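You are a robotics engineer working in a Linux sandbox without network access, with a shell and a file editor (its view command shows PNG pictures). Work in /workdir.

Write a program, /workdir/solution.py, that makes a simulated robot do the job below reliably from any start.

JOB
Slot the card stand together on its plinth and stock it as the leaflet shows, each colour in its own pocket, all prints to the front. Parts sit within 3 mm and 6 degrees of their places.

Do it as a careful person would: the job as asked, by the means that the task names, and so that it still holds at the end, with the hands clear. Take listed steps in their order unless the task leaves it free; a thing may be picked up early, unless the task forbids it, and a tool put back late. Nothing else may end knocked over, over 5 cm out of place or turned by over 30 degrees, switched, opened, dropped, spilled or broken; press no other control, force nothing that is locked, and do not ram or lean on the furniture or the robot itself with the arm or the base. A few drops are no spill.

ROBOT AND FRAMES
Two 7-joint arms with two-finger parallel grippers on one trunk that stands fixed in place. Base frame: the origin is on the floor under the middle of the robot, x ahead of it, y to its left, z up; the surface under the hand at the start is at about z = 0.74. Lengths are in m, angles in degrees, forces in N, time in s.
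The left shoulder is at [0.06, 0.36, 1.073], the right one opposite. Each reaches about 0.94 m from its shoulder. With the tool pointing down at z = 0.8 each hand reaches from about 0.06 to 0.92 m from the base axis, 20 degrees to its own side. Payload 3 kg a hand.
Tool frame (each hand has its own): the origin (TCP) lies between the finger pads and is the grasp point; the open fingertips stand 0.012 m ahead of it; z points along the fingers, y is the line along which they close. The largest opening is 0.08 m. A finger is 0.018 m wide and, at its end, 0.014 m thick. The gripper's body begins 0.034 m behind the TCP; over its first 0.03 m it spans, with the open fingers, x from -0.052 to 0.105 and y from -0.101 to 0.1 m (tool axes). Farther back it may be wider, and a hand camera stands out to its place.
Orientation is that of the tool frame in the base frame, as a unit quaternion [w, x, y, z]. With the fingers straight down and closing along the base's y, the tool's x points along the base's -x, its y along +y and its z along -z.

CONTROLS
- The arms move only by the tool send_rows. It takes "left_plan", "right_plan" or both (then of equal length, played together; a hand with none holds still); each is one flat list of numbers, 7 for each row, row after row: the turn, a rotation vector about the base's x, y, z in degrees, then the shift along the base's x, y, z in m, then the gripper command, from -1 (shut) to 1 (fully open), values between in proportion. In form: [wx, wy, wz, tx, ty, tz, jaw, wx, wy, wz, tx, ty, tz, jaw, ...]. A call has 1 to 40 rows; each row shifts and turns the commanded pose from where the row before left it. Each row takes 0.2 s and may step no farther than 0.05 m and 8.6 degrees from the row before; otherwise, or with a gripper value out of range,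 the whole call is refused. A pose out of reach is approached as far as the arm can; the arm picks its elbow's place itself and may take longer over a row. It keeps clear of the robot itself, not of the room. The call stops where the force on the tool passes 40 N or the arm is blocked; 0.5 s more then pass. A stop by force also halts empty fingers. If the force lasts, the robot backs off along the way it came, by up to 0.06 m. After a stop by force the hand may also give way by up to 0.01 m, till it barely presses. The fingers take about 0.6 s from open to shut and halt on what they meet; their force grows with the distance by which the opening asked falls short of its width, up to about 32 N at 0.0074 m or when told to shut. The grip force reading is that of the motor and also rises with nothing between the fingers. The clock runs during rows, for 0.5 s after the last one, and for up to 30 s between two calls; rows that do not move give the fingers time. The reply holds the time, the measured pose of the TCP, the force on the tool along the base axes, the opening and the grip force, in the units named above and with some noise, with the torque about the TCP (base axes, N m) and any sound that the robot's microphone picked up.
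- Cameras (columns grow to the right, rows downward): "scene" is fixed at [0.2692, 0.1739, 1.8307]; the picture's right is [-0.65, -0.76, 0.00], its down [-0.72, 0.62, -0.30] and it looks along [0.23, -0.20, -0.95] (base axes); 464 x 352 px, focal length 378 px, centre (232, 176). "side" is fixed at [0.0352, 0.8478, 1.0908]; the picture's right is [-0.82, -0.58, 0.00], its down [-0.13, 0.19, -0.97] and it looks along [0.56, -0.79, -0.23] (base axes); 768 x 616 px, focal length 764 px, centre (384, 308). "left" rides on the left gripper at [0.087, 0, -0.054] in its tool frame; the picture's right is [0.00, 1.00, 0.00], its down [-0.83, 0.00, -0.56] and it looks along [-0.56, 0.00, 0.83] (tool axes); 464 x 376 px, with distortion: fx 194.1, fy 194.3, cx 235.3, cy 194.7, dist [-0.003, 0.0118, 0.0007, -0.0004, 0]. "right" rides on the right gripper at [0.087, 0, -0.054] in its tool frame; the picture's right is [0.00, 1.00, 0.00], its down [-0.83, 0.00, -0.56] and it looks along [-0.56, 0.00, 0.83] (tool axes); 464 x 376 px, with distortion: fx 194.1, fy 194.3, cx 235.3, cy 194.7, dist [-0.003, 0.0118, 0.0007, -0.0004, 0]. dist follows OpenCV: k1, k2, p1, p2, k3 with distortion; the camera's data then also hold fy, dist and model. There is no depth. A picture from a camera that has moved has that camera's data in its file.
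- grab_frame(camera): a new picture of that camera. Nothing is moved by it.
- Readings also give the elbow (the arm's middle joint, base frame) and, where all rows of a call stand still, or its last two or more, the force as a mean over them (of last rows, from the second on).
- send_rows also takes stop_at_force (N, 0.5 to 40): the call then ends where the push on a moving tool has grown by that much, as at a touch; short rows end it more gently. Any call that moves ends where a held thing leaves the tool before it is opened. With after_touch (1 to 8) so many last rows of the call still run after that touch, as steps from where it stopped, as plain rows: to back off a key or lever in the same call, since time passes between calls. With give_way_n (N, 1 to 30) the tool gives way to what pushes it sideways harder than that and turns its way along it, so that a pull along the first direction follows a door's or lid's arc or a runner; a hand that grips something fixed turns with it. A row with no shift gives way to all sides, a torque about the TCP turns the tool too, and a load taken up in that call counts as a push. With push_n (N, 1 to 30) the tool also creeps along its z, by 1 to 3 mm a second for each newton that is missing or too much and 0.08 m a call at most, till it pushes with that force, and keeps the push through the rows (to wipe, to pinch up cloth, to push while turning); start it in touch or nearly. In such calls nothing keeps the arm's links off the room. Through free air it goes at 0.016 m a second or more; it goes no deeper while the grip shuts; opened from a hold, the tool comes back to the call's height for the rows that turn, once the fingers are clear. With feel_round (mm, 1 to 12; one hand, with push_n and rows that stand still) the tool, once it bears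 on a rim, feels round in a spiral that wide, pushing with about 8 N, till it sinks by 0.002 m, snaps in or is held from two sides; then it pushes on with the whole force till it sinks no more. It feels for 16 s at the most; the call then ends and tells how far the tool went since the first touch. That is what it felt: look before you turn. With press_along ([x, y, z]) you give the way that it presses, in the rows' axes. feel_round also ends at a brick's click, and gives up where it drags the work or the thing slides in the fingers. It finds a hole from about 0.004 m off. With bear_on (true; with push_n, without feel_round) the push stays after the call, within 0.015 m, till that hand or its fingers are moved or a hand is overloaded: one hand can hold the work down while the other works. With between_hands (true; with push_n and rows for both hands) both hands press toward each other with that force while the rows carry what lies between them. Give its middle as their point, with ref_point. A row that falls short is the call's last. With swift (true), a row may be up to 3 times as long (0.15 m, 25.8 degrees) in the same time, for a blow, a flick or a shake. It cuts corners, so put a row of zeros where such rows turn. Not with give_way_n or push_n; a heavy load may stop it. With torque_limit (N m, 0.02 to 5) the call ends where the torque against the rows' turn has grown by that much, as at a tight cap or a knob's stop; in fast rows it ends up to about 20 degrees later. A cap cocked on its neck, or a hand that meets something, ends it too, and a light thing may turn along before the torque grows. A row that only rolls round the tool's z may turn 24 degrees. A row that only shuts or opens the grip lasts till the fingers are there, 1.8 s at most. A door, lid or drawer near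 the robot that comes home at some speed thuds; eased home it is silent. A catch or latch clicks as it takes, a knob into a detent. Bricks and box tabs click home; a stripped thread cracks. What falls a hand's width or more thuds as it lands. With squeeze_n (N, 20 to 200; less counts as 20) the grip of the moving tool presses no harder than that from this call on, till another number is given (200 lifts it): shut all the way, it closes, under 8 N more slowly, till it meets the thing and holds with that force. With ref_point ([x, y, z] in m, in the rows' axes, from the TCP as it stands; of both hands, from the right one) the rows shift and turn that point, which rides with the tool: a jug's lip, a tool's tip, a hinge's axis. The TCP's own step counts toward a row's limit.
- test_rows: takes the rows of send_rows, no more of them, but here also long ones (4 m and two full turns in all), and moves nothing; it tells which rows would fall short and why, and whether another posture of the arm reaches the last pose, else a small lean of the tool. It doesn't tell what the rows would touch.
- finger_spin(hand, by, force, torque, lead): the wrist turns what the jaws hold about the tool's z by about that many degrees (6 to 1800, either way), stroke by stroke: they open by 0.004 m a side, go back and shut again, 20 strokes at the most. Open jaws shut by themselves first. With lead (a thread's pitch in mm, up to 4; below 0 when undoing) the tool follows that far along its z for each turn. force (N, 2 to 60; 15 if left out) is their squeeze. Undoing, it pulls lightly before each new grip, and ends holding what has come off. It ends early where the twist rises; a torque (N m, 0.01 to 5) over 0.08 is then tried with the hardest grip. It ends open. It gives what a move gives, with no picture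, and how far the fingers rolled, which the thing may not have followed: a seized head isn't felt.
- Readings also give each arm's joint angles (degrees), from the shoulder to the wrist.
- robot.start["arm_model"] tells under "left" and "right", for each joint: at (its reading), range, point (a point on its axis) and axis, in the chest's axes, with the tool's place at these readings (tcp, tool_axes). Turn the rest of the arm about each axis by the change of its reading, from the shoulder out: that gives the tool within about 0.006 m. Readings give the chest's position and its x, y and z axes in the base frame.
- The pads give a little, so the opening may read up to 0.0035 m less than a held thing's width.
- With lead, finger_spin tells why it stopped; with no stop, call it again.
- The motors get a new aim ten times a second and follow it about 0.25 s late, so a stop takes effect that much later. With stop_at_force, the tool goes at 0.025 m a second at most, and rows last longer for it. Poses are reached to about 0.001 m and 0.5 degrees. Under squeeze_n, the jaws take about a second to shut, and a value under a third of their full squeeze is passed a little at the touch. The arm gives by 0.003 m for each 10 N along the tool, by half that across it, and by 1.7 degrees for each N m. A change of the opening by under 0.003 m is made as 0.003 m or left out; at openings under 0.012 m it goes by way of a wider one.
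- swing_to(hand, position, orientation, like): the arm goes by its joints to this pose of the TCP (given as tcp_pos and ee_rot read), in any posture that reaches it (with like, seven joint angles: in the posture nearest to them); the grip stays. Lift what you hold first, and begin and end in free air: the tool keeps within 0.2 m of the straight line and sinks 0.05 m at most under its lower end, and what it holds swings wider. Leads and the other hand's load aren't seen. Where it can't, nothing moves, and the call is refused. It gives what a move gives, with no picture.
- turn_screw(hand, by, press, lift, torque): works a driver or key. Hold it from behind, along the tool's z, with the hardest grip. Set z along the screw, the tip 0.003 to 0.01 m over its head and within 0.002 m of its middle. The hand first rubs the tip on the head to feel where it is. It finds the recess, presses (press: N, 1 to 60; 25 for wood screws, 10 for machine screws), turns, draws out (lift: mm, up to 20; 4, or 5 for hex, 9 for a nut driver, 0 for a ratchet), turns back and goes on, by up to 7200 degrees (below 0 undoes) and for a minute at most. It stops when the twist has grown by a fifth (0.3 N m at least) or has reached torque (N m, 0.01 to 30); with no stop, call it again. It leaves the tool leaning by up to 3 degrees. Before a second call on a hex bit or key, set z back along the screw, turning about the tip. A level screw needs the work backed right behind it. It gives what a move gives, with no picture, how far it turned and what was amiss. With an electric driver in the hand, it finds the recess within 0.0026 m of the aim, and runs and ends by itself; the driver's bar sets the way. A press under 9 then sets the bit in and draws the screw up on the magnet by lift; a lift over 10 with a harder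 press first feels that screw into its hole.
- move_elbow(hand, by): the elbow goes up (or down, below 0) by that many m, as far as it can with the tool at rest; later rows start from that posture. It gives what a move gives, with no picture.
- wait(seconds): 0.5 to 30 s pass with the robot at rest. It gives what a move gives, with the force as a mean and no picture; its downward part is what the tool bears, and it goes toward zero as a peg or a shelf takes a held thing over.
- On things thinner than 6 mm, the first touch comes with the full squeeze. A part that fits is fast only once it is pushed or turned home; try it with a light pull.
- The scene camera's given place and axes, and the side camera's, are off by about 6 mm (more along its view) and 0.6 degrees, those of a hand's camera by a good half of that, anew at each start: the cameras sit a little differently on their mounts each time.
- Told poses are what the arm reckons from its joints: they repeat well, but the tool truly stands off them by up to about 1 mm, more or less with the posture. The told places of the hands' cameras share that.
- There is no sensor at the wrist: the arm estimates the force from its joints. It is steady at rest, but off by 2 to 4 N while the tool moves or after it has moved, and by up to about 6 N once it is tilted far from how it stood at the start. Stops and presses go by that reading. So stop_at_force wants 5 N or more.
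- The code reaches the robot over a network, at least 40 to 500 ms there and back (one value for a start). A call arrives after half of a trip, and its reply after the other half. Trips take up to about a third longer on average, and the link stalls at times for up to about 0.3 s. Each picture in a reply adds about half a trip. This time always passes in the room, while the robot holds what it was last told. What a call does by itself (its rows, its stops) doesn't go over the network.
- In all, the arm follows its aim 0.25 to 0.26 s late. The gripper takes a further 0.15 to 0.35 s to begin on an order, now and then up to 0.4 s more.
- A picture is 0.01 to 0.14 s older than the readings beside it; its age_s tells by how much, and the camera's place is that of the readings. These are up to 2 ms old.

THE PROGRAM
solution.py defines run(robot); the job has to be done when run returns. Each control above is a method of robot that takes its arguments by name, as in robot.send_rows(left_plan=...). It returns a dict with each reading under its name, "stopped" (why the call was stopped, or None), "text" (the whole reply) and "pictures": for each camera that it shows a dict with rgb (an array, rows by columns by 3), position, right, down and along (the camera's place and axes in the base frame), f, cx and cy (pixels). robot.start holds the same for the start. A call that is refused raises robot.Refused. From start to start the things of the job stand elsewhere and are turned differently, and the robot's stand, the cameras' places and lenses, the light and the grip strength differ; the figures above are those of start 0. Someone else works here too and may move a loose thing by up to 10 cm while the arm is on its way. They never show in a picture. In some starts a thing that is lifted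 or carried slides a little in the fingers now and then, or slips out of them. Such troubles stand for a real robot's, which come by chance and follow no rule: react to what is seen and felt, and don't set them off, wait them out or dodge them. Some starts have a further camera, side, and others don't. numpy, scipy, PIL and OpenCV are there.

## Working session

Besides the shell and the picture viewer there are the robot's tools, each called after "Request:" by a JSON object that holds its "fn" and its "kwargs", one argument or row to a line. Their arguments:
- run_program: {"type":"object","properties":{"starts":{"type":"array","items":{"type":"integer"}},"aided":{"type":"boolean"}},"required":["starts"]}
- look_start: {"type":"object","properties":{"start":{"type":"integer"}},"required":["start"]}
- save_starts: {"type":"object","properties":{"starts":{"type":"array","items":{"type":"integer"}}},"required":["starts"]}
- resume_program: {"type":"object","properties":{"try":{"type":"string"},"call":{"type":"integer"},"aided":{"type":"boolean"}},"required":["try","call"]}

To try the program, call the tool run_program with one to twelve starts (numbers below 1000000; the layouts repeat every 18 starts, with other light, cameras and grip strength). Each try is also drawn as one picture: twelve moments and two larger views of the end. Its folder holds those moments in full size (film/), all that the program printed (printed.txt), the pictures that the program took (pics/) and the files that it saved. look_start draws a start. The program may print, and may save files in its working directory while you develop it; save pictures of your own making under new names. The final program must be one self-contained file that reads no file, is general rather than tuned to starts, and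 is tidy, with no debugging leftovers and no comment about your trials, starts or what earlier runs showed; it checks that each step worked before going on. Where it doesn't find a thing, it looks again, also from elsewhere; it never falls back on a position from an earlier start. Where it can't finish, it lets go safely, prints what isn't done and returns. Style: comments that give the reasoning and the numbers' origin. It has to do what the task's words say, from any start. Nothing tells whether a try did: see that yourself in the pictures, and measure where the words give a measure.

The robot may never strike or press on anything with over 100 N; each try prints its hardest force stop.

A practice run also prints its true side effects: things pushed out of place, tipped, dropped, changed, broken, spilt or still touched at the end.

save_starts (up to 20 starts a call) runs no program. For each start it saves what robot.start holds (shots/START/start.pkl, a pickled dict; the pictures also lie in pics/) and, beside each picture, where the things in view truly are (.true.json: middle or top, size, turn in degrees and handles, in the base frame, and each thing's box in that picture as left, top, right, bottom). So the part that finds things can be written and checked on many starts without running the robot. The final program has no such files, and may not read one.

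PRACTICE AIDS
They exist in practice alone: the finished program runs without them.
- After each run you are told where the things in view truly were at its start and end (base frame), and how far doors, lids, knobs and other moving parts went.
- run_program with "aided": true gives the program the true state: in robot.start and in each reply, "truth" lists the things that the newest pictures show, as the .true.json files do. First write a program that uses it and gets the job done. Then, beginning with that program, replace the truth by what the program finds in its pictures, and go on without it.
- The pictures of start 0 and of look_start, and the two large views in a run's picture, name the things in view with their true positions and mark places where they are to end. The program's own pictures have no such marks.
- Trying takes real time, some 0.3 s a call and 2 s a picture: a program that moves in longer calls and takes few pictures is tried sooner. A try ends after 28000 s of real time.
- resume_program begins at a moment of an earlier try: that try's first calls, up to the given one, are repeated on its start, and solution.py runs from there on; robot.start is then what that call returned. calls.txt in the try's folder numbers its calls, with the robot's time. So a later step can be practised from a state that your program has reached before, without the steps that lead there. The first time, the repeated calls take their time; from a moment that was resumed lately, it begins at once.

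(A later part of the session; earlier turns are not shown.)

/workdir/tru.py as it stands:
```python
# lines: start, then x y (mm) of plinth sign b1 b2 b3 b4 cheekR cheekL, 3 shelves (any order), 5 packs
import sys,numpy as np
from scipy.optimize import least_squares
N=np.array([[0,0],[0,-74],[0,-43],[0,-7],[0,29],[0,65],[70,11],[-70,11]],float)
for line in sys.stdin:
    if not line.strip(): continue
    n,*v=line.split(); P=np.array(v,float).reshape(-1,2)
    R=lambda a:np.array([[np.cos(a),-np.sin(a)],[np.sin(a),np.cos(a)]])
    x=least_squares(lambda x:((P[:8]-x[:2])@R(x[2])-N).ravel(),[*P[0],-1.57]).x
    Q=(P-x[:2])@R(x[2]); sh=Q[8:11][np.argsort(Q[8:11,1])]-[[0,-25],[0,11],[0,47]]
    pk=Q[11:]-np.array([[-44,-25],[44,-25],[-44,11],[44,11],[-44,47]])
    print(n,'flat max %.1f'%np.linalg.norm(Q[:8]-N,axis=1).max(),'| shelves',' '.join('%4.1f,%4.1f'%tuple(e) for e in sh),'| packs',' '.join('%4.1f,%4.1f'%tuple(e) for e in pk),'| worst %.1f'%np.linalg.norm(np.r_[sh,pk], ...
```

Request:
{"fn": "run_program", "kwargs": {
  "starts": [191,192,193,194,195,196,197,198,199,200]
}}

```text
start 191: the program ran to its end; ended at 1698 s after 724 calls; force stops 0; side effects: none; picture: runs/070_start191/film.png
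truly, at the start (base frame, m): card stand plinth middle [0.508, 0.077, 0.748], turned -92.0 degrees; price sign middle [0.371, 0.397, 0.77], turned -105.0 degrees; low cross board middle [0.415, 0.385, 0.777], turned -105.0 degrees; cross board middle [0.458, 0.374, 0.792], turned -105.0 degrees; cross board middle [0.502, 0.362, 0.792], turned -105.0 degrees; tall cross board middle [0.545, 0.35, 0.797], turned -105.0 degrees; stepped cheek middle [0.589, 0.339, 0.802], turned -105.0 degrees; stepped cheek middle [0.632, 0.327, 0.802], turned -105.0 degrees; pocket shelf middle [0.345, -0.21, 0.778], turned -90.0 degrees; pocket shelf middle [0.404, -0.21, 0.778], turned -90.0 degrees; pocket shelf middle [0.463, -0.21, 0.778], turned -90.0 degrees; note card pack middle [0.555, -0.375, 0.765], turned -55.0 degrees; note card pack middle [0.641, -0.176, 0.798], turned 122.0 degrees; note card pack middle [0.457, -0.4, 0.752], turned 163.0 degrees; note card pack middle [0.77, -0.279, 0.79], turned -70.0 degrees; note card pack middle [0.578, -0.154, 0.798], turned -90.0 degrees
truly, at the end (base frame, m): card stand plinth middle [0.508, 0.076, 0.748], turned -91.0 degrees; price sign middle [0.434, 0.078, 0.767], turned -91.0 degrees; low cross board middle [0.465, 0.077, 0.787], turned -91.0 degrees; cross board middle [0.501, 0.076, 0.802], turned -91.0 degrees; cross board middle [0.537, 0.075, 0.832], turned -91.0 degrees; tall cross board middle [0.573, 0.074, 0.867], turned -91.0 degrees; stepped cheek middle [0.517, 0.006, 0.799], turned -1.0 degrees; stepped cheek middle [0.52, 0.146, 0.799], turned -1.0 degrees; pocket shelf middle [0.519, 0.075, 0.842], turned 89.0 degrees; pocket shelf middle [0.555, 0.075, 0.872], turned -91.0 degrees; pocket shelf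 middle [0.483, 0.077, 0.812], turned -91.0 degrees; note card pack middle [0.483, 0.121, 0.837], turned -92.0 degrees; note card pack middle [0.482, 0.032, 0.837], turned -92.0 degrees; note card pack middle [0.519, 0.121, 0.867], turned -91.0 degrees; note card pack middle [0.518, 0.031, 0.867], turned -91.0 degrees; note card pack middle [0.556, 0.118, 0.897], turned -91.0 degrees
The stand is built and stocked.

start 192: the program ran to its end; ended at 1198 s after 656 calls; force stops 0; side effects: none; picture: runs/070_start192/film.png
truly, at the start (base frame, m): card stand plinth middle [0.57, -0.022, 0.748], turned -84.0 degrees; price sign middle [0.435, 0.31, 0.77], turned -100.0 degrees; low cross board middle [0.479, 0.302, 0.777], turned -100.0 degrees; cross board middle [0.523, 0.294, 0.792], turned -100.0 degrees; cross board middle [0.568, 0.286, 0.792], turned -100.0 degrees; tall cross board middle [0.612, 0.278, 0.797], turned -100.0 degrees; stepped cheek middle [0.656, 0.27, 0.802], turned -100.0 degrees; stepped cheek middle [0.7, 0.263, 0.802], turned -100.0 degrees; pocket shelf middle [0.395, -0.31, 0.778], turned -90.0 degrees; pocket shelf middle [0.454, -0.31, 0.778], turned -90.0 degrees; pocket shelf middle [0.513, -0.31, 0.778], turned -90.0 degrees; note card pack middle [0.669, -0.458, 0.79], turned -157.0 degrees; note card pack middle [0.739, -0.328, 0.79], turned -100.0 degrees; note card pack middle [0.558, -0.473, 0.79], turned -146.0 degrees; note card pack middle [0.648, -0.355, 0.798], turned -131.0 degrees; note card pack middle [0.615, -0.132, 0.764], turned 7.0 degrees
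truly, at the end (base frame, m): card stand plinth middle [0.57, -0.022, 0.748], turned -84.0 degrees; price sign middle [0.496, -0.03, 0.767], turned -84.0 degrees; low cross board middle [0.528, -0.026, 0.787], turned 96.0 degrees; cross board middle [0.563, -0.022, 0.802], turned 96.0 degrees; cross board middle [0.599, -0.019, 0.832], turned -84.0 degrees; tall cross board middle [0.635, -0.015, 0.867], turned -84.0 degrees; stepped cheek middle [0.589, -0.09, 0.799], turned 6.0 degrees; stepped cheek middle [0.574, 0.049, 0.799], turned 6.0 degrees; pocket shelf middle [0.582, -0.02, 0.842], turned 96.0 degrees; pocket shelf middle [0.617, -0.016, 0.872], turned -84.0 degrees; pocket shelf middle [0.546, -0.024, 0.812], turned -84.0 degrees; note card pack middle [0.541, 0.019, 0.837], turned -84.0 degrees; note card pack middle [0.55, -0.068, 0.837], turned -84.0 degrees; note card pack middle [0.576, 0.023, 0.867], turned -84.0 degrees; note card pack middle [0.587, -0.064, 0.867], turned -84.0 degrees; note card pack middle [0.613, 0.027, 0.897], turned -84.0 degrees
The stand is built and stocked.

start 193: the program ran to its end; ended at 1531 s after 724 calls; force stops 0; side effects: none; picture: runs/070_start193/film.png
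truly, at the start (base frame, m): card stand plinth middle [0.516, 0.065, 0.748], turned -90.0 degrees; price sign middle [0.387, 0.319, 0.77], turned -77.0 degrees; low cross board middle [0.431, 0.329, 0.777], turned -77.0 degrees; cross board middle [0.475, 0.339, 0.792], turned -77.0 degrees; cross board middle [0.519, 0.349, 0.792], turned -77.0 degrees; tall cross board middle [0.563, 0.359, 0.797], turned -77.0 degrees; stepped cheek middle [0.607, 0.369, 0.802], turned -77.0 degrees; stepped cheek middle [0.65, 0.378, 0.802], turned -77.0 degrees; pocket shelf middle [0.304, -0.164, 0.774], turned -97.0 degrees; pocket shelf middle [0.404, -0.21, 0.778], turned -90.0 degrees; pocket shelf middle [0.463, -0.21, 0.778], turned -90.0 degrees; note card pack middle [0.598, -0.399, 0.752], turned -133.0 degrees; note card pack middle [0.701, -0.143, 0.768], turned -89.0 degrees; note card pack middle [0.522, -0.266, 0.798], turned -90.0 degrees; note card pack middle [0.733, -0.25, 0.79], turned 60.0 degrees; note card pack middle [0.578, -0.154, 0.798], turned -90.0 degrees
truly, at the end (base frame, m): card stand plinth middle [0.516, 0.065, 0.748], turned -90.0 degrees; price sign middle [0.442, 0.065, 0.767], turned -90.0 degrees; low cross board middle [0.473, 0.065, 0.787], turned -90.0 degrees; cross board middle [0.51, 0.065, 0.802], turned -90.0 degrees; cross board middle [0.545, 0.065, 0.832], turned -90.0 degrees; tall cross board middle [0.581, 0.066, 0.867], turned -90.0 degrees; stepped cheek middle [0.528, -0.005, 0.799], turned 0.0 degrees; stepped cheek middle [0.527, 0.135, 0.799], turned 0.0 degrees; pocket shelf middle [0.563, 0.064, 0.872], turned -90.0 degrees; pocket shelf middle [0.527, 0.065, 0.842], turned 90.0 degrees; pocket shelf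 middle [0.492, 0.064, 0.812], turned -90.0 degrees; note card pack middle [0.492, 0.109, 0.837], turned -89.0 degrees; note card pack middle [0.491, 0.021, 0.837], turned -90.0 degrees; note card pack middle [0.527, 0.109, 0.867], turned -90.0 degrees; note card pack middle [0.527, 0.022, 0.867], turned -90.0 degrees; note card pack middle [0.563, 0.109, 0.897], turned -90.0 degrees
The stand is built and stocked.

start 194: the program ran to its end; ended at 1230 s after 650 calls; force stops 0; side effects: none; picture: runs/070_start194/film.png
truly, at the start (base frame, m): card stand plinth middle [0.602, 0.127, 0.748], turned -89.0 degrees; price sign middle [0.461, 0.448, 0.77], turned -105.0 degrees; low cross board middle [0.504, 0.437, 0.777], turned -105.0 degrees; cross board middle [0.548, 0.425, 0.792], turned -105.0 degrees; cross board middle [0.591, 0.413, 0.792], turned -105.0 degrees; tall cross board middle [0.635, 0.401, 0.797], turned -105.0 degrees; stepped cheek middle [0.678, 0.389, 0.802], turned -105.0 degrees; stepped cheek middle [0.721, 0.377, 0.802], turned -105.0 degrees; pocket shelf middle [0.445, -0.21, 0.778], turned -90.0 degrees; pocket shelf middle [0.496, -0.255, 0.778], turned 88.0 degrees; pocket shelf middle [0.563, -0.21, 0.778], turned -90.0 degrees; note card pack middle [0.678, -0.266, 0.798], turned -90.0 degrees; note card pack middle [0.753, -0.095, 0.798], turned -170.0 degrees; note card pack middle [0.622, -0.266, 0.798], turned -90.0 degrees; note card pack middle [0.75, -0.223, 0.798], turned 110.0 degrees; note card pack middle [0.678, -0.154, 0.798], turned -90.0 degrees
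truly, at the end (base frame, m): card stand plinth middle [0.602, 0.126, 0.748], turned -89.0 degrees; price sign middle [0.528, 0.124, 0.767], turned -89.0 degrees; low cross board middle [0.559, 0.125, 0.787], turned -89.0 degrees; cross board middle [0.595, 0.126, 0.802], turned -89.0 degrees; cross board middle [0.631, 0.127, 0.832], turned -89.0 degrees; tall cross board middle [0.667, 0.127, 0.867], turned -89.0 degrees; stepped cheek middle [0.615, 0.056, 0.799], turned 1.0 degrees; stepped cheek middle [0.612, 0.196, 0.799], turned 1.0 degrees; pocket shelf middle [0.613, 0.127, 0.842], turned 91.0 degrees; pocket shelf middle [0.649, 0.128, 0.872], turned -89.0 degrees; pocket shelf middle [0.578, 0.126, 0.812], turned -89.0 degrees; note card pack middle [0.576, 0.168, 0.837], turned -89.0 degrees; note card pack middle [0.577, 0.082, 0.837], turned -89.0 degrees; note card pack middle [0.612, 0.17, 0.867], turned -89.0 degrees; note card pack middle [0.614, 0.082, 0.867], turned -89.0 degrees; note card pack middle [0.648, 0.171, 0.897], turned -88.0 degrees
The stand is built and stocked.

start 195: the program ran to its end; ended at 1508 s after 675 calls; force stops 0; side effects: none; picture: runs/070_start195/film.png
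truly, at the start (base frame, m): card stand plinth middle [0.5, -0.017, 0.748], turned -106.0 degrees; price sign middle [0.38, 0.258, 0.77], turned -92.0 degrees; low cross board middle [0.425, 0.256, 0.777], turned -92.0 degrees; cross board middle [0.47, 0.254, 0.792], turned -92.0 degrees; cross board middle [0.515, 0.252, 0.792], turned -92.0 degrees; tall cross board middle [0.56, 0.25, 0.797], turned -92.0 degrees; stepped cheek middle [0.605, 0.248, 0.802], turned -92.0 degrees; stepped cheek middle [0.65, 0.246, 0.802], turned -92.0 degrees; pocket shelf middle [0.345, -0.31, 0.778], turned -90.0 degrees; pocket shelf middle [0.404, -0.31, 0.778], turned -90.0 degrees; pocket shelf middle [0.463, -0.31, 0.778], turned -90.0 degrees; note card pack middle [0.578, -0.366, 0.798], turned -90.0 degrees; note card pack middle [0.65, -0.219, 0.798], turned -47.0 degrees; note card pack middle [0.522, -0.366, 0.798], turned -90.0 degrees; note card pack middle [0.725, -0.383, 0.752], turned -127.0 degrees; note card pack middle [0.578, -0.254, 0.798], turned -90.0 degrees
truly, at the end (base frame, m): card stand plinth middle [0.5, -0.018, 0.748], turned -106.0 degrees; price sign middle [0.429, 0.003, 0.767], turned -106.0 degrees; low cross board middle [0.46, -0.006, 0.787], turned -106.0 degrees; cross board middle [0.494, -0.016, 0.802], turned -106.0 degrees; cross board middle [0.529, -0.025, 0.832], turned -106.0 degrees; tall cross board middle [0.563, -0.035, 0.867], turned -106.0 degrees; stepped cheek middle [0.492, -0.088, 0.799], turned -16.0 degrees; stepped cheek middle [0.53, 0.047, 0.799], turned -16.0 degrees; pocket shelf middle [0.476, -0.011, 0.812], turned 74.0 degrees; pocket shelf middle [0.545, -0.03, 0.872], turned 74.0 degrees; pocket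 shelf middle [0.511, -0.02, 0.842], turned -106.0 degrees; note card pack middle [0.488, 0.031, 0.837], turned -106.0 degrees; note card pack middle [0.464, -0.054, 0.837], turned -106.0 degrees; note card pack middle [0.522, 0.021, 0.867], turned -105.0 degrees; note card pack middle [0.499, -0.062, 0.867], turned -106.0 degrees; note card pack middle [0.558, 0.011, 0.897], turned -106.0 degrees
Setback with the price sign (there is no free way for the right hand); going on.
The stand is built and stocked.

start 196: the program ran to its end; ended at 1192 s after 663 calls; force stops 0; side effects: none; picture: runs/070_start196/film.png
truly, at the start (base frame, m): card stand plinth middle [0.468, -0.022, 0.748], turned -87.0 degrees; price sign middle [0.31, 0.227, 0.77], turned -75.0 degrees; low cross board middle [0.353, 0.239, 0.777], turned -75.0 degrees; cross board middle [0.397, 0.25, 0.792], turned -75.0 degrees; cross board middle [0.44, 0.262, 0.792], turned -75.0 degrees; tall cross board middle [0.484, 0.273, 0.797], turned -75.0 degrees; stepped cheek middle [0.527, 0.285, 0.802], turned -75.0 degrees; stepped cheek middle [0.571, 0.296, 0.802], turned -75.0 degrees; pocket shelf middle [0.276, -0.261, 0.778], turned -106.0 degrees; pocket shelf middle [0.349, -0.305, 0.778], turned -92.0 degrees; pocket shelf middle [0.418, -0.359, 0.778], turned -88.0 degrees; note card pack middle [0.543, -0.391, 0.798], turned -30.0 degrees; note card pack middle [0.593, -0.31, 0.798], turned 3.0 degrees; note card pack middle [0.467, -0.457, 0.795], turned -102.0 degrees; note card pack middle [0.698, -0.323, 0.79], turned 22.0 degrees; note card pack middle [0.54, -0.221, 0.798], turned 142.0 degrees
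truly, at the end (base frame, m): card stand plinth middle [0.469, -0.022, 0.748], turned -87.0 degrees; price sign middle [0.395, -0.025, 0.767], turned -87.0 degrees; low cross board middle [0.427, -0.024, 0.787], turned -87.0 degrees; cross board middle [0.462, -0.022, 0.802], turned -87.0 degrees; cross board middle [0.498, -0.021, 0.832], turned -87.0 degrees; tall cross board middle [0.534, -0.019, 0.867], turned -87.0 degrees; stepped cheek middle [0.484, -0.092, 0.799], turned 3.0 degrees; stepped cheek middle [0.477, 0.048, 0.799], turned 3.0 degrees; pocket shelf middle [0.516, -0.021, 0.872], turned 93.0 degrees; pocket shelf middle [0.481, -0.021, 0.842], turned 93.0 degrees; pocket shelf middle [0.445, -0.023, 0.812], turned -87.0 degrees; note card pack middle [0.441, 0.02, 0.837], turned -87.0 degrees; note card pack middle [0.447, -0.067, 0.837], turned -87.0 degrees; note card pack middle [0.478, 0.022, 0.867], turned -87.0 degrees; note card pack middle [0.483, -0.065, 0.867], turned -87.0 degrees; note card pack middle [0.514, 0.023, 0.897], turned -88.0 degrees
The stand is built and stocked.

start 197: the program ran to its end; ended at 1266 s after 707 calls; force stops 0; side effects: none; picture: runs/070_start197/film.png
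truly, at the start (base frame, m): card stand plinth middle [0.469, -0.024, 0.748], turned -96.0 degrees; price sign middle [0.308, 0.271, 0.77], turned -89.0 degrees; low cross board middle [0.353, 0.272, 0.777], turned -89.0 degrees; cross board middle [0.398, 0.273, 0.792], turned -89.0 degrees; cross board middle [0.443, 0.274, 0.792], turned -89.0 degrees; tall cross board middle [0.488, 0.275, 0.797], turned -89.0 degrees; stepped cheek middle [0.533, 0.276, 0.802], turned -89.0 degrees; stepped cheek middle [0.578, 0.276, 0.802], turned -89.0 degrees; pocket shelf middle [0.295, -0.31, 0.778], turned -90.0 degrees; pocket shelf middle [0.354, -0.31, 0.778], turned -90.0 degrees; pocket shelf middle [0.413, -0.31, 0.778], turned -90.0 degrees; note card pack middle [0.616, -0.508, 0.752], turned 178.0 degrees; note card pack middle [0.712, -0.327, 0.79], turned 69.0 degrees; note card pack middle [0.472, -0.366, 0.798], turned -90.0 degrees; note card pack middle [0.634, -0.376, 0.795], turned 16.0 degrees; note card pack middle [0.528, -0.254, 0.798], turned -90.0 degrees
truly, at the end (base frame, m): card stand plinth middle [0.468, -0.024, 0.748], turned -96.0 degrees; price sign middle [0.395, -0.017, 0.767], turned -96.0 degrees; low cross board middle [0.426, -0.02, 0.787], turned -96.0 degrees; cross board middle [0.462, -0.024, 0.802], turned -96.0 degrees; cross board middle [0.497, -0.027, 0.832], turned -96.0 degrees; tall cross board middle [0.533, -0.031, 0.867], turned -96.0 degrees; stepped cheek middle [0.472, -0.095, 0.799], turned -6.0 degrees; stepped cheek middle [0.487, 0.044, 0.799], turned -6.0 degrees; pocket shelf middle [0.479, -0.026, 0.842], turned 84.0 degrees; pocket shelf middle [0.515, -0.029, 0.872], turned 84.0 degrees; pocket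 shelf middle [0.443, -0.022, 0.812], turned -96.0 degrees; note card pack middle [0.448, 0.023, 0.837], turned -97.0 degrees; note card pack middle [0.439, -0.066, 0.837], turned -98.0 degrees; note card pack middle [0.484, 0.017, 0.867], turned -97.0 degrees; note card pack middle [0.475, -0.069, 0.867], turned -96.0 degrees; note card pack middle [0.519, 0.014, 0.897], turned -97.0 degrees
The stand is built and stocked.

start 198: the program ran to its end; ended at 1211 s after 667 calls; force stops 0; side effects: none; picture: runs/070_start198/film.png
truly, at the start (base frame, m): card stand plinth middle [0.516, -0.044, 0.748], turned -94.0 degrees; price sign middle [0.38, 0.315, 0.77], turned -72.0 degrees; low cross board middle [0.423, 0.329, 0.777], turned -72.0 degrees; cross board middle [0.466, 0.342, 0.792], turned -72.0 degrees; cross board middle [0.509, 0.356, 0.792], turned -72.0 degrees; tall cross board middle [0.552, 0.37, 0.797], turned -72.0 degrees; stepped cheek middle [0.595, 0.384, 0.802], turned -72.0 degrees; stepped cheek middle [0.637, 0.398, 0.802], turned -72.0 degrees; pocket shelf middle [0.3, -0.325, 0.773], turned -87.0 degrees; pocket shelf middle [0.404, -0.31, 0.778], turned -90.0 degrees; pocket shelf middle [0.463, -0.31, 0.778], turned -90.0 degrees; note card pack middle [0.578, -0.366, 0.798], turned -90.0 degrees; note card pack middle [0.632, -0.24, 0.798], turned 72.0 degrees; note card pack middle [0.522, -0.366, 0.798], turned -90.0 degrees; note card pack middle [0.7, -0.311, 0.79], turned -121.0 degrees; note card pack middle [0.578, -0.254, 0.798], turned -90.0 degrees
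truly, at the end (base frame, m): card stand plinth middle [0.517, -0.044, 0.748], turned -94.0 degrees; price sign middle [0.442, -0.039, 0.767], turned -94.0 degrees; low cross board middle [0.474, -0.041, 0.787], turned -94.0 degrees; cross board middle [0.51, -0.044, 0.802], turned -94.0 degrees; cross board middle [0.546, -0.046, 0.832], turned -94.0 degrees; tall cross board middle [0.582, -0.049, 0.867], turned -94.0 degrees; stepped cheek middle [0.523, -0.115, 0.799], turned -4.0 degrees; stepped cheek middle [0.533, 0.025, 0.799], turned -4.0 degrees; pocket shelf middle [0.492, -0.043, 0.812], turned 86.0 degrees; pocket shelf middle [0.564, -0.048, 0.872], turned 86.0 degrees; pocket shelf middle [0.528, -0.046, 0.842], turned -94.0 degrees; note card pack middle [0.495, 0.002, 0.837], turned -95.0 degrees; note card pack middle [0.489, -0.088, 0.837], turned -96.0 degrees; note card pack middle [0.531, -0.003, 0.867], turned -94.0 degrees; note card pack middle [0.525, -0.09, 0.867], turned -95.0 degrees; note card pack middle [0.567, -0.005, 0.897], turned -95.0 degrees
The stand is built and stocked.

start 199: the program ran to its end; ended at 1552 s after 795 calls; force stops 0; side effects: none; picture: runs/070_start199/film.png
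truly, at the start (base frame, m): card stand plinth middle [0.528, -0.066, 0.748], turned -90.0 degrees; price sign middle [0.383, 0.251, 0.77], turned -96.0 degrees; low cross board middle [0.428, 0.246, 0.777], turned -96.0 degrees; cross board middle [0.473, 0.241, 0.792], turned -96.0 degrees; cross board middle [0.518, 0.236, 0.792], turned -96.0 degrees; tall cross board middle [0.562, 0.231, 0.797], turned -96.0 degrees; stepped cheek middle [0.607, 0.226, 0.802], turned -96.0 degrees; stepped cheek middle [0.652, 0.221, 0.802], turned -96.0 degrees; pocket shelf middle [0.345, -0.36, 0.778], turned -90.0 degrees; pocket shelf middle [0.404, -0.36, 0.778], turned -90.0 degrees; pocket shelf middle [0.463, -0.36, 0.778], turned -90.0 degrees; note card pack middle [0.624, -0.543, 0.752], turned -2.0 degrees; note card pack middle [0.701, -0.405, 0.79], turned 46.0 degrees; note card pack middle [0.525, -0.472, 0.798], turned 75.0 degrees; note card pack middle [0.791, -0.304, 0.79], turned 0.0 degrees; note card pack middle [0.578, -0.304, 0.798], turned -90.0 degrees
truly, at the end (base frame, m): card stand plinth middle [0.528, -0.066, 0.748], turned -90.0 degrees; price sign middle [0.454, -0.066, 0.767], turned -90.0 degrees; low cross board middle [0.484, -0.066, 0.787], turned -90.0 degrees; cross board middle [0.521, -0.066, 0.802], turned -90.0 degrees; cross board middle [0.557, -0.066, 0.832], turned -90.0 degrees; tall cross board middle [0.593, -0.067, 0.867], turned -90.0 degrees; stepped cheek middle [0.539, -0.136, 0.799], turned 0.0 degrees; stepped cheek middle [0.539, 0.004, 0.799], turned 0.0 degrees; pocket shelf middle [0.539, -0.067, 0.842], turned 90.0 degrees; pocket shelf middle [0.574, -0.066, 0.872], turned 90.0 degrees; pocket shelf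 middle [0.502, -0.066, 0.812], turned -90.0 degrees; note card pack middle [0.501, -0.022, 0.837], turned -90.0 degrees; note card pack middle [0.502, -0.11, 0.837], turned -90.0 degrees; note card pack middle [0.538, -0.024, 0.867], turned -89.0 degrees; note card pack middle [0.538, -0.111, 0.867], turned -90.0 degrees; note card pack middle [0.573, -0.023, 0.897], turned -90.0 degrees
Setback with the board 1 (stopped in row 5 (left hand): the held thing left the tool); going on.
Setback with the board 2 (stopped in row 5 (left hand): the held thing left the tool); going on.
Setback with the purple pack (stopped in row 4 (right hand): the held thing left the tool); going on.
The stand is built and stocked.

start 200: the program ran to its end; ended at 1405 s after 736 calls; force stops 0; side effects: none; picture: runs/070_start200/film.png
truly, at the start (base frame, m): card stand plinth middle [0.618, -0.04, 0.748], turned -95.0 degrees; price sign middle [0.48, 0.283, 0.77], turned -70.0 degrees; low cross board middle [0.522, 0.298, 0.777], turned -70.0 degrees; cross board middle [0.564, 0.314, 0.792], turned -70.0 degrees; cross board middle [0.607, 0.329, 0.792], turned -70.0 degrees; tall cross board middle [0.649, 0.344, 0.797], turned -70.0 degrees; stepped cheek middle [0.691, 0.359, 0.802], turned -70.0 degrees; stepped cheek middle [0.734, 0.374, 0.802], turned -70.0 degrees; pocket shelf middle [0.455, -0.375, 0.778], turned -86.0 degrees; pocket shelf middle [0.504, -0.31, 0.778], turned -90.0 degrees; pocket shelf middle [0.572, -0.337, 0.778], turned -94.0 degrees; note card pack middle [0.796, -0.441, 0.79], turned -54.0 degrees; note card pack middle [0.804, -0.347, 0.79], turned 29.0 degrees; note card pack middle [0.622, -0.366, 0.798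], turned -90.0 degrees; note card pack middle [0.813, -0.219, 0.768], turned 50.0 degrees; note card pack middle [0.678, -0.254, 0.798], turned -90.0 degrees
truly, at the end (base frame, m): card stand plinth middle [0.621, -0.041, 0.748], turned -95.0 degrees; price sign middle [0.547, -0.034, 0.767], turned -95.0 degrees; low cross board middle [0.578, -0.037, 0.787], turned -95.0 degrees; cross board middle [0.614, -0.041, 0.802], turned -95.0 degrees; cross board middle [0.65, -0.044, 0.832], turned -96.0 degrees; tall cross board middle [0.686, -0.047, 0.867], turned -95.0 degrees; stepped cheek middle [0.625, -0.112, 0.799], turned -5.0 degrees; stepped cheek middle [0.639, 0.028, 0.799], turned -5.0 degrees; pocket shelf middle [0.632, -0.043, 0.842], turned 84.0 degrees; pocket shelf middle [0.668, -0.045, 0.872], turned -96.0 degrees; pocket shelf middle [0.597, -0.039, 0.812], turned -95.0 degrees; note card pack middle [0.601, 0.004, 0.837], turned -97.0 degrees; note card pack middle [0.592, -0.083, 0.837], turned -97.0 degrees; note card pack middle [0.636, 0.001, 0.867], turned -97.0 degrees; note card pack middle [0.629, -0.086, 0.867], turned -95.0 degrees; note card pack middle [0.672, -0.002, 0.897], turned -95.0 degrees
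Setback with the red pack (stopped in row 1 (right hand): the held thing left the tool); going on.
The stand is built and stocked.
```

```bash
cd /workdir && cat > v/t070.txt <<'EOF'
191 508 76 434 78 465 77 501 76 537 75 573 74 517 6 520 146 519 75 555 75 483 77 483 121 482 32 519 121 518 31 556 118
192 570 -22 496 -30 528 -26 563 -22 599 -19 635 -15 589 -90 574 49 582 -20 617 -16 546 -24 541 19 550 -68 576 23 587 -64 613 27
193 516 65 442 65 473 65 510 65 545 65 581 66 528 -5 527 135 563 64 527 65 492 64 492 109 491 21 527 109 527 22 563 109
194 602 126 528 124 559 125 595 126 631 127 667 127 615 56 612 196 613 127 649 128 578 126 576 168 577 82 612 170 614 82 648 171
195 500 -18 429 3 460 -6 494 -16 529 -25 563 -35 492 -88 530 47 476 -11 545 -30 511 -20 488 31 464 -54 522 21 499 -62 558 11
196 469 -22 395 -25 427 -24 462 -22 498 -21 534 -19 484 -92 477 48 516 -21 481 -21 445 -23 441 20 447 -67 478 22 483 -65 514 23
197 468 -24 395 -17 426 -20 462 -24 497 -27 533 -31 472 -95 487 44 479 -26 515 -29 443 -22 448 23 439 -66 484 17 475 -69 519 14
198 517 -44 442 -39 474 -41 510 -44 546 -46 582 -49 523 -115 533 25 492 -43 564 -48 528 -46 495 2 489 -88 531 -3 525 -90 567 -5
199 528 -66 454 -66 484 -66 521 -66 557 -66 593 -67 539 -136 539 4 539 -67 574 -66 502 -66 501 -22 502 -110 538 -24 538 -111 573 -23
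200 621 -41 547 -34 578 -37 614 -41 650 -44 686 -47 625 -112 639 28 632 -43 668 -45 597 -39 601 4 592 -83 636 1 629 -86 672 -2
EOF
python tru.py < v/t070.txt; cat vfin.py; python vfin.py 070; cmp solution.py final_e45.py && cmp solution.py runs/070_start200/solution.py && echo "solution.py is the file that ran"
```

```text
191 flat max 0.7 | shelves -0.4, 0.1  0.7, 0.1 -0.2, 0.1 | packs -0.4,-1.0  0.6, 0.2 -1.3,-1.0  0.7, 0.2  0.8, 0.1 | worst 1.6
192 flat max 0.8 | shelves -0.4, 0.7 -0.5, 0.9 -0.8, 0.1 | packs  0.4, 0.3 -0.2,-0.0  0.1,-0.5 -0.2, 1.2  0.0, 0.7 | worst 1.2
193 flat max 0.8 | shelves  1.0, 0.7  0.2,-0.3  1.4,-0.3 | packs -0.0, 1.0 -0.0,-0.5  0.2, 0.0 -0.8,-0.5  0.4, 0.0 | worst 1.4
194 flat max 0.5 | shelves -0.6, 0.9 -0.9,-0.1 -1.1,-0.1 | packs  1.3,-0.2 -0.7,-1.1  0.1,-0.2  0.1,-0.1 -0.1,-0.1 | worst 1.3
195 flat max 0.8 | shelves  0.4,-0.4 -0.4,-0.3 -0.0,-0.9 | packs  0.7,-0.3  1.0,-0.3  1.1,-0.8 -0.8,-0.5  1.0, 0.5 | worst 1.4
196 flat max 0.8 | shelves -0.2, 0.7 -0.5, 0.8  1.0,-0.2 | packs  0.7,-1.3 -0.1, 0.7  0.4,-0.3 -0.5, 0.8  1.0,-0.2 | worst 1.5
197 flat max 0.6 | shelves  0.3,-0.6  0.6,-0.4 -0.2,-0.3 | packs -1.0,-0.3  0.5,-0.0  1.3, 0.1 -0.3, 0.1  0.6,-0.7 | worst 1.3
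198 flat max 1.1 | shelves  0.6, 0.1  1.0, 0.2  0.4, 0.3 | packs -0.5,-0.1  1.7, 0.3  1.9, 0.2  1.1, 0.4  1.3, 0.2 | worst 1.9
199 flat max 0.9 | shelves -0.1,-0.9  0.8, 0.1 -0.3,-0.9 | packs -0.0,-2.0 -0.1,-0.7  1.8,-1.0  0.8,-0.7  0.7,-2.0 | worst 2.1
200 flat max 0.6 | shelves  0.2, 0.9  0.8, 0.1 -0.6, 0.2 | packs  1.0, 0.8  0.5, 0.2  0.7,-0.1 -0.1, 1.3  0.2, 0.0 | worst 1.3
# vfin.py RUN : the last hand-camera pictures of every start of a run, cropped round the stand
import cv2,sys,glob,numpy as np,re
ims=[]
for r in sorted(glob.glob(f'runs/{sys.argv[1]}_start*'),key=lambda s:int(s.split('start')[1])):
    fs=sorted(glob.glob(r+'/pics/*.png'),key=lambda f:int(re.findall(r'/(\d+)_',f)[-1]))
    fs=[f for f in fs if 'left' in f or 'right' in f][-int((sys.argv+['2'])[2]):]
    im=cv2.imread(fs[-1] if len(sys.argv)<4 else fs[0]); im=im[30:346,70:394].copy()
    cv2.putText(im,r.split('start')[1],(3,18),0,.6,(0,0,255),2); ims.append(im)
while len(ims)%4: ims.append(0*ims[0])
cv2.imwrite('v/a.png',np.vstack([np.hstack(ims[i:i+4]) for i in range(0,len(ims),4)]))
solution.py is the file that ran
```

View /workdir/v/a.png

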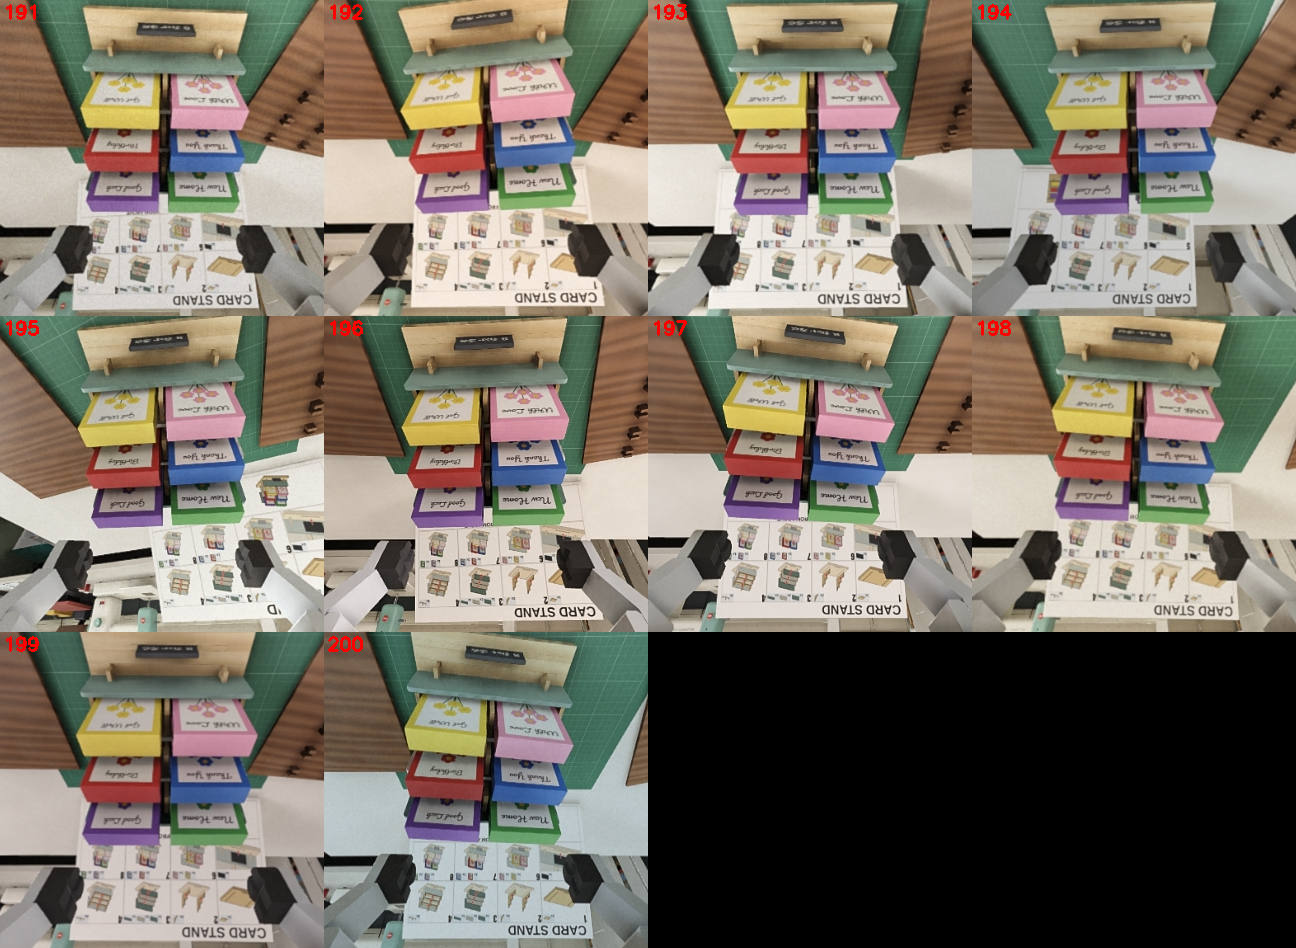

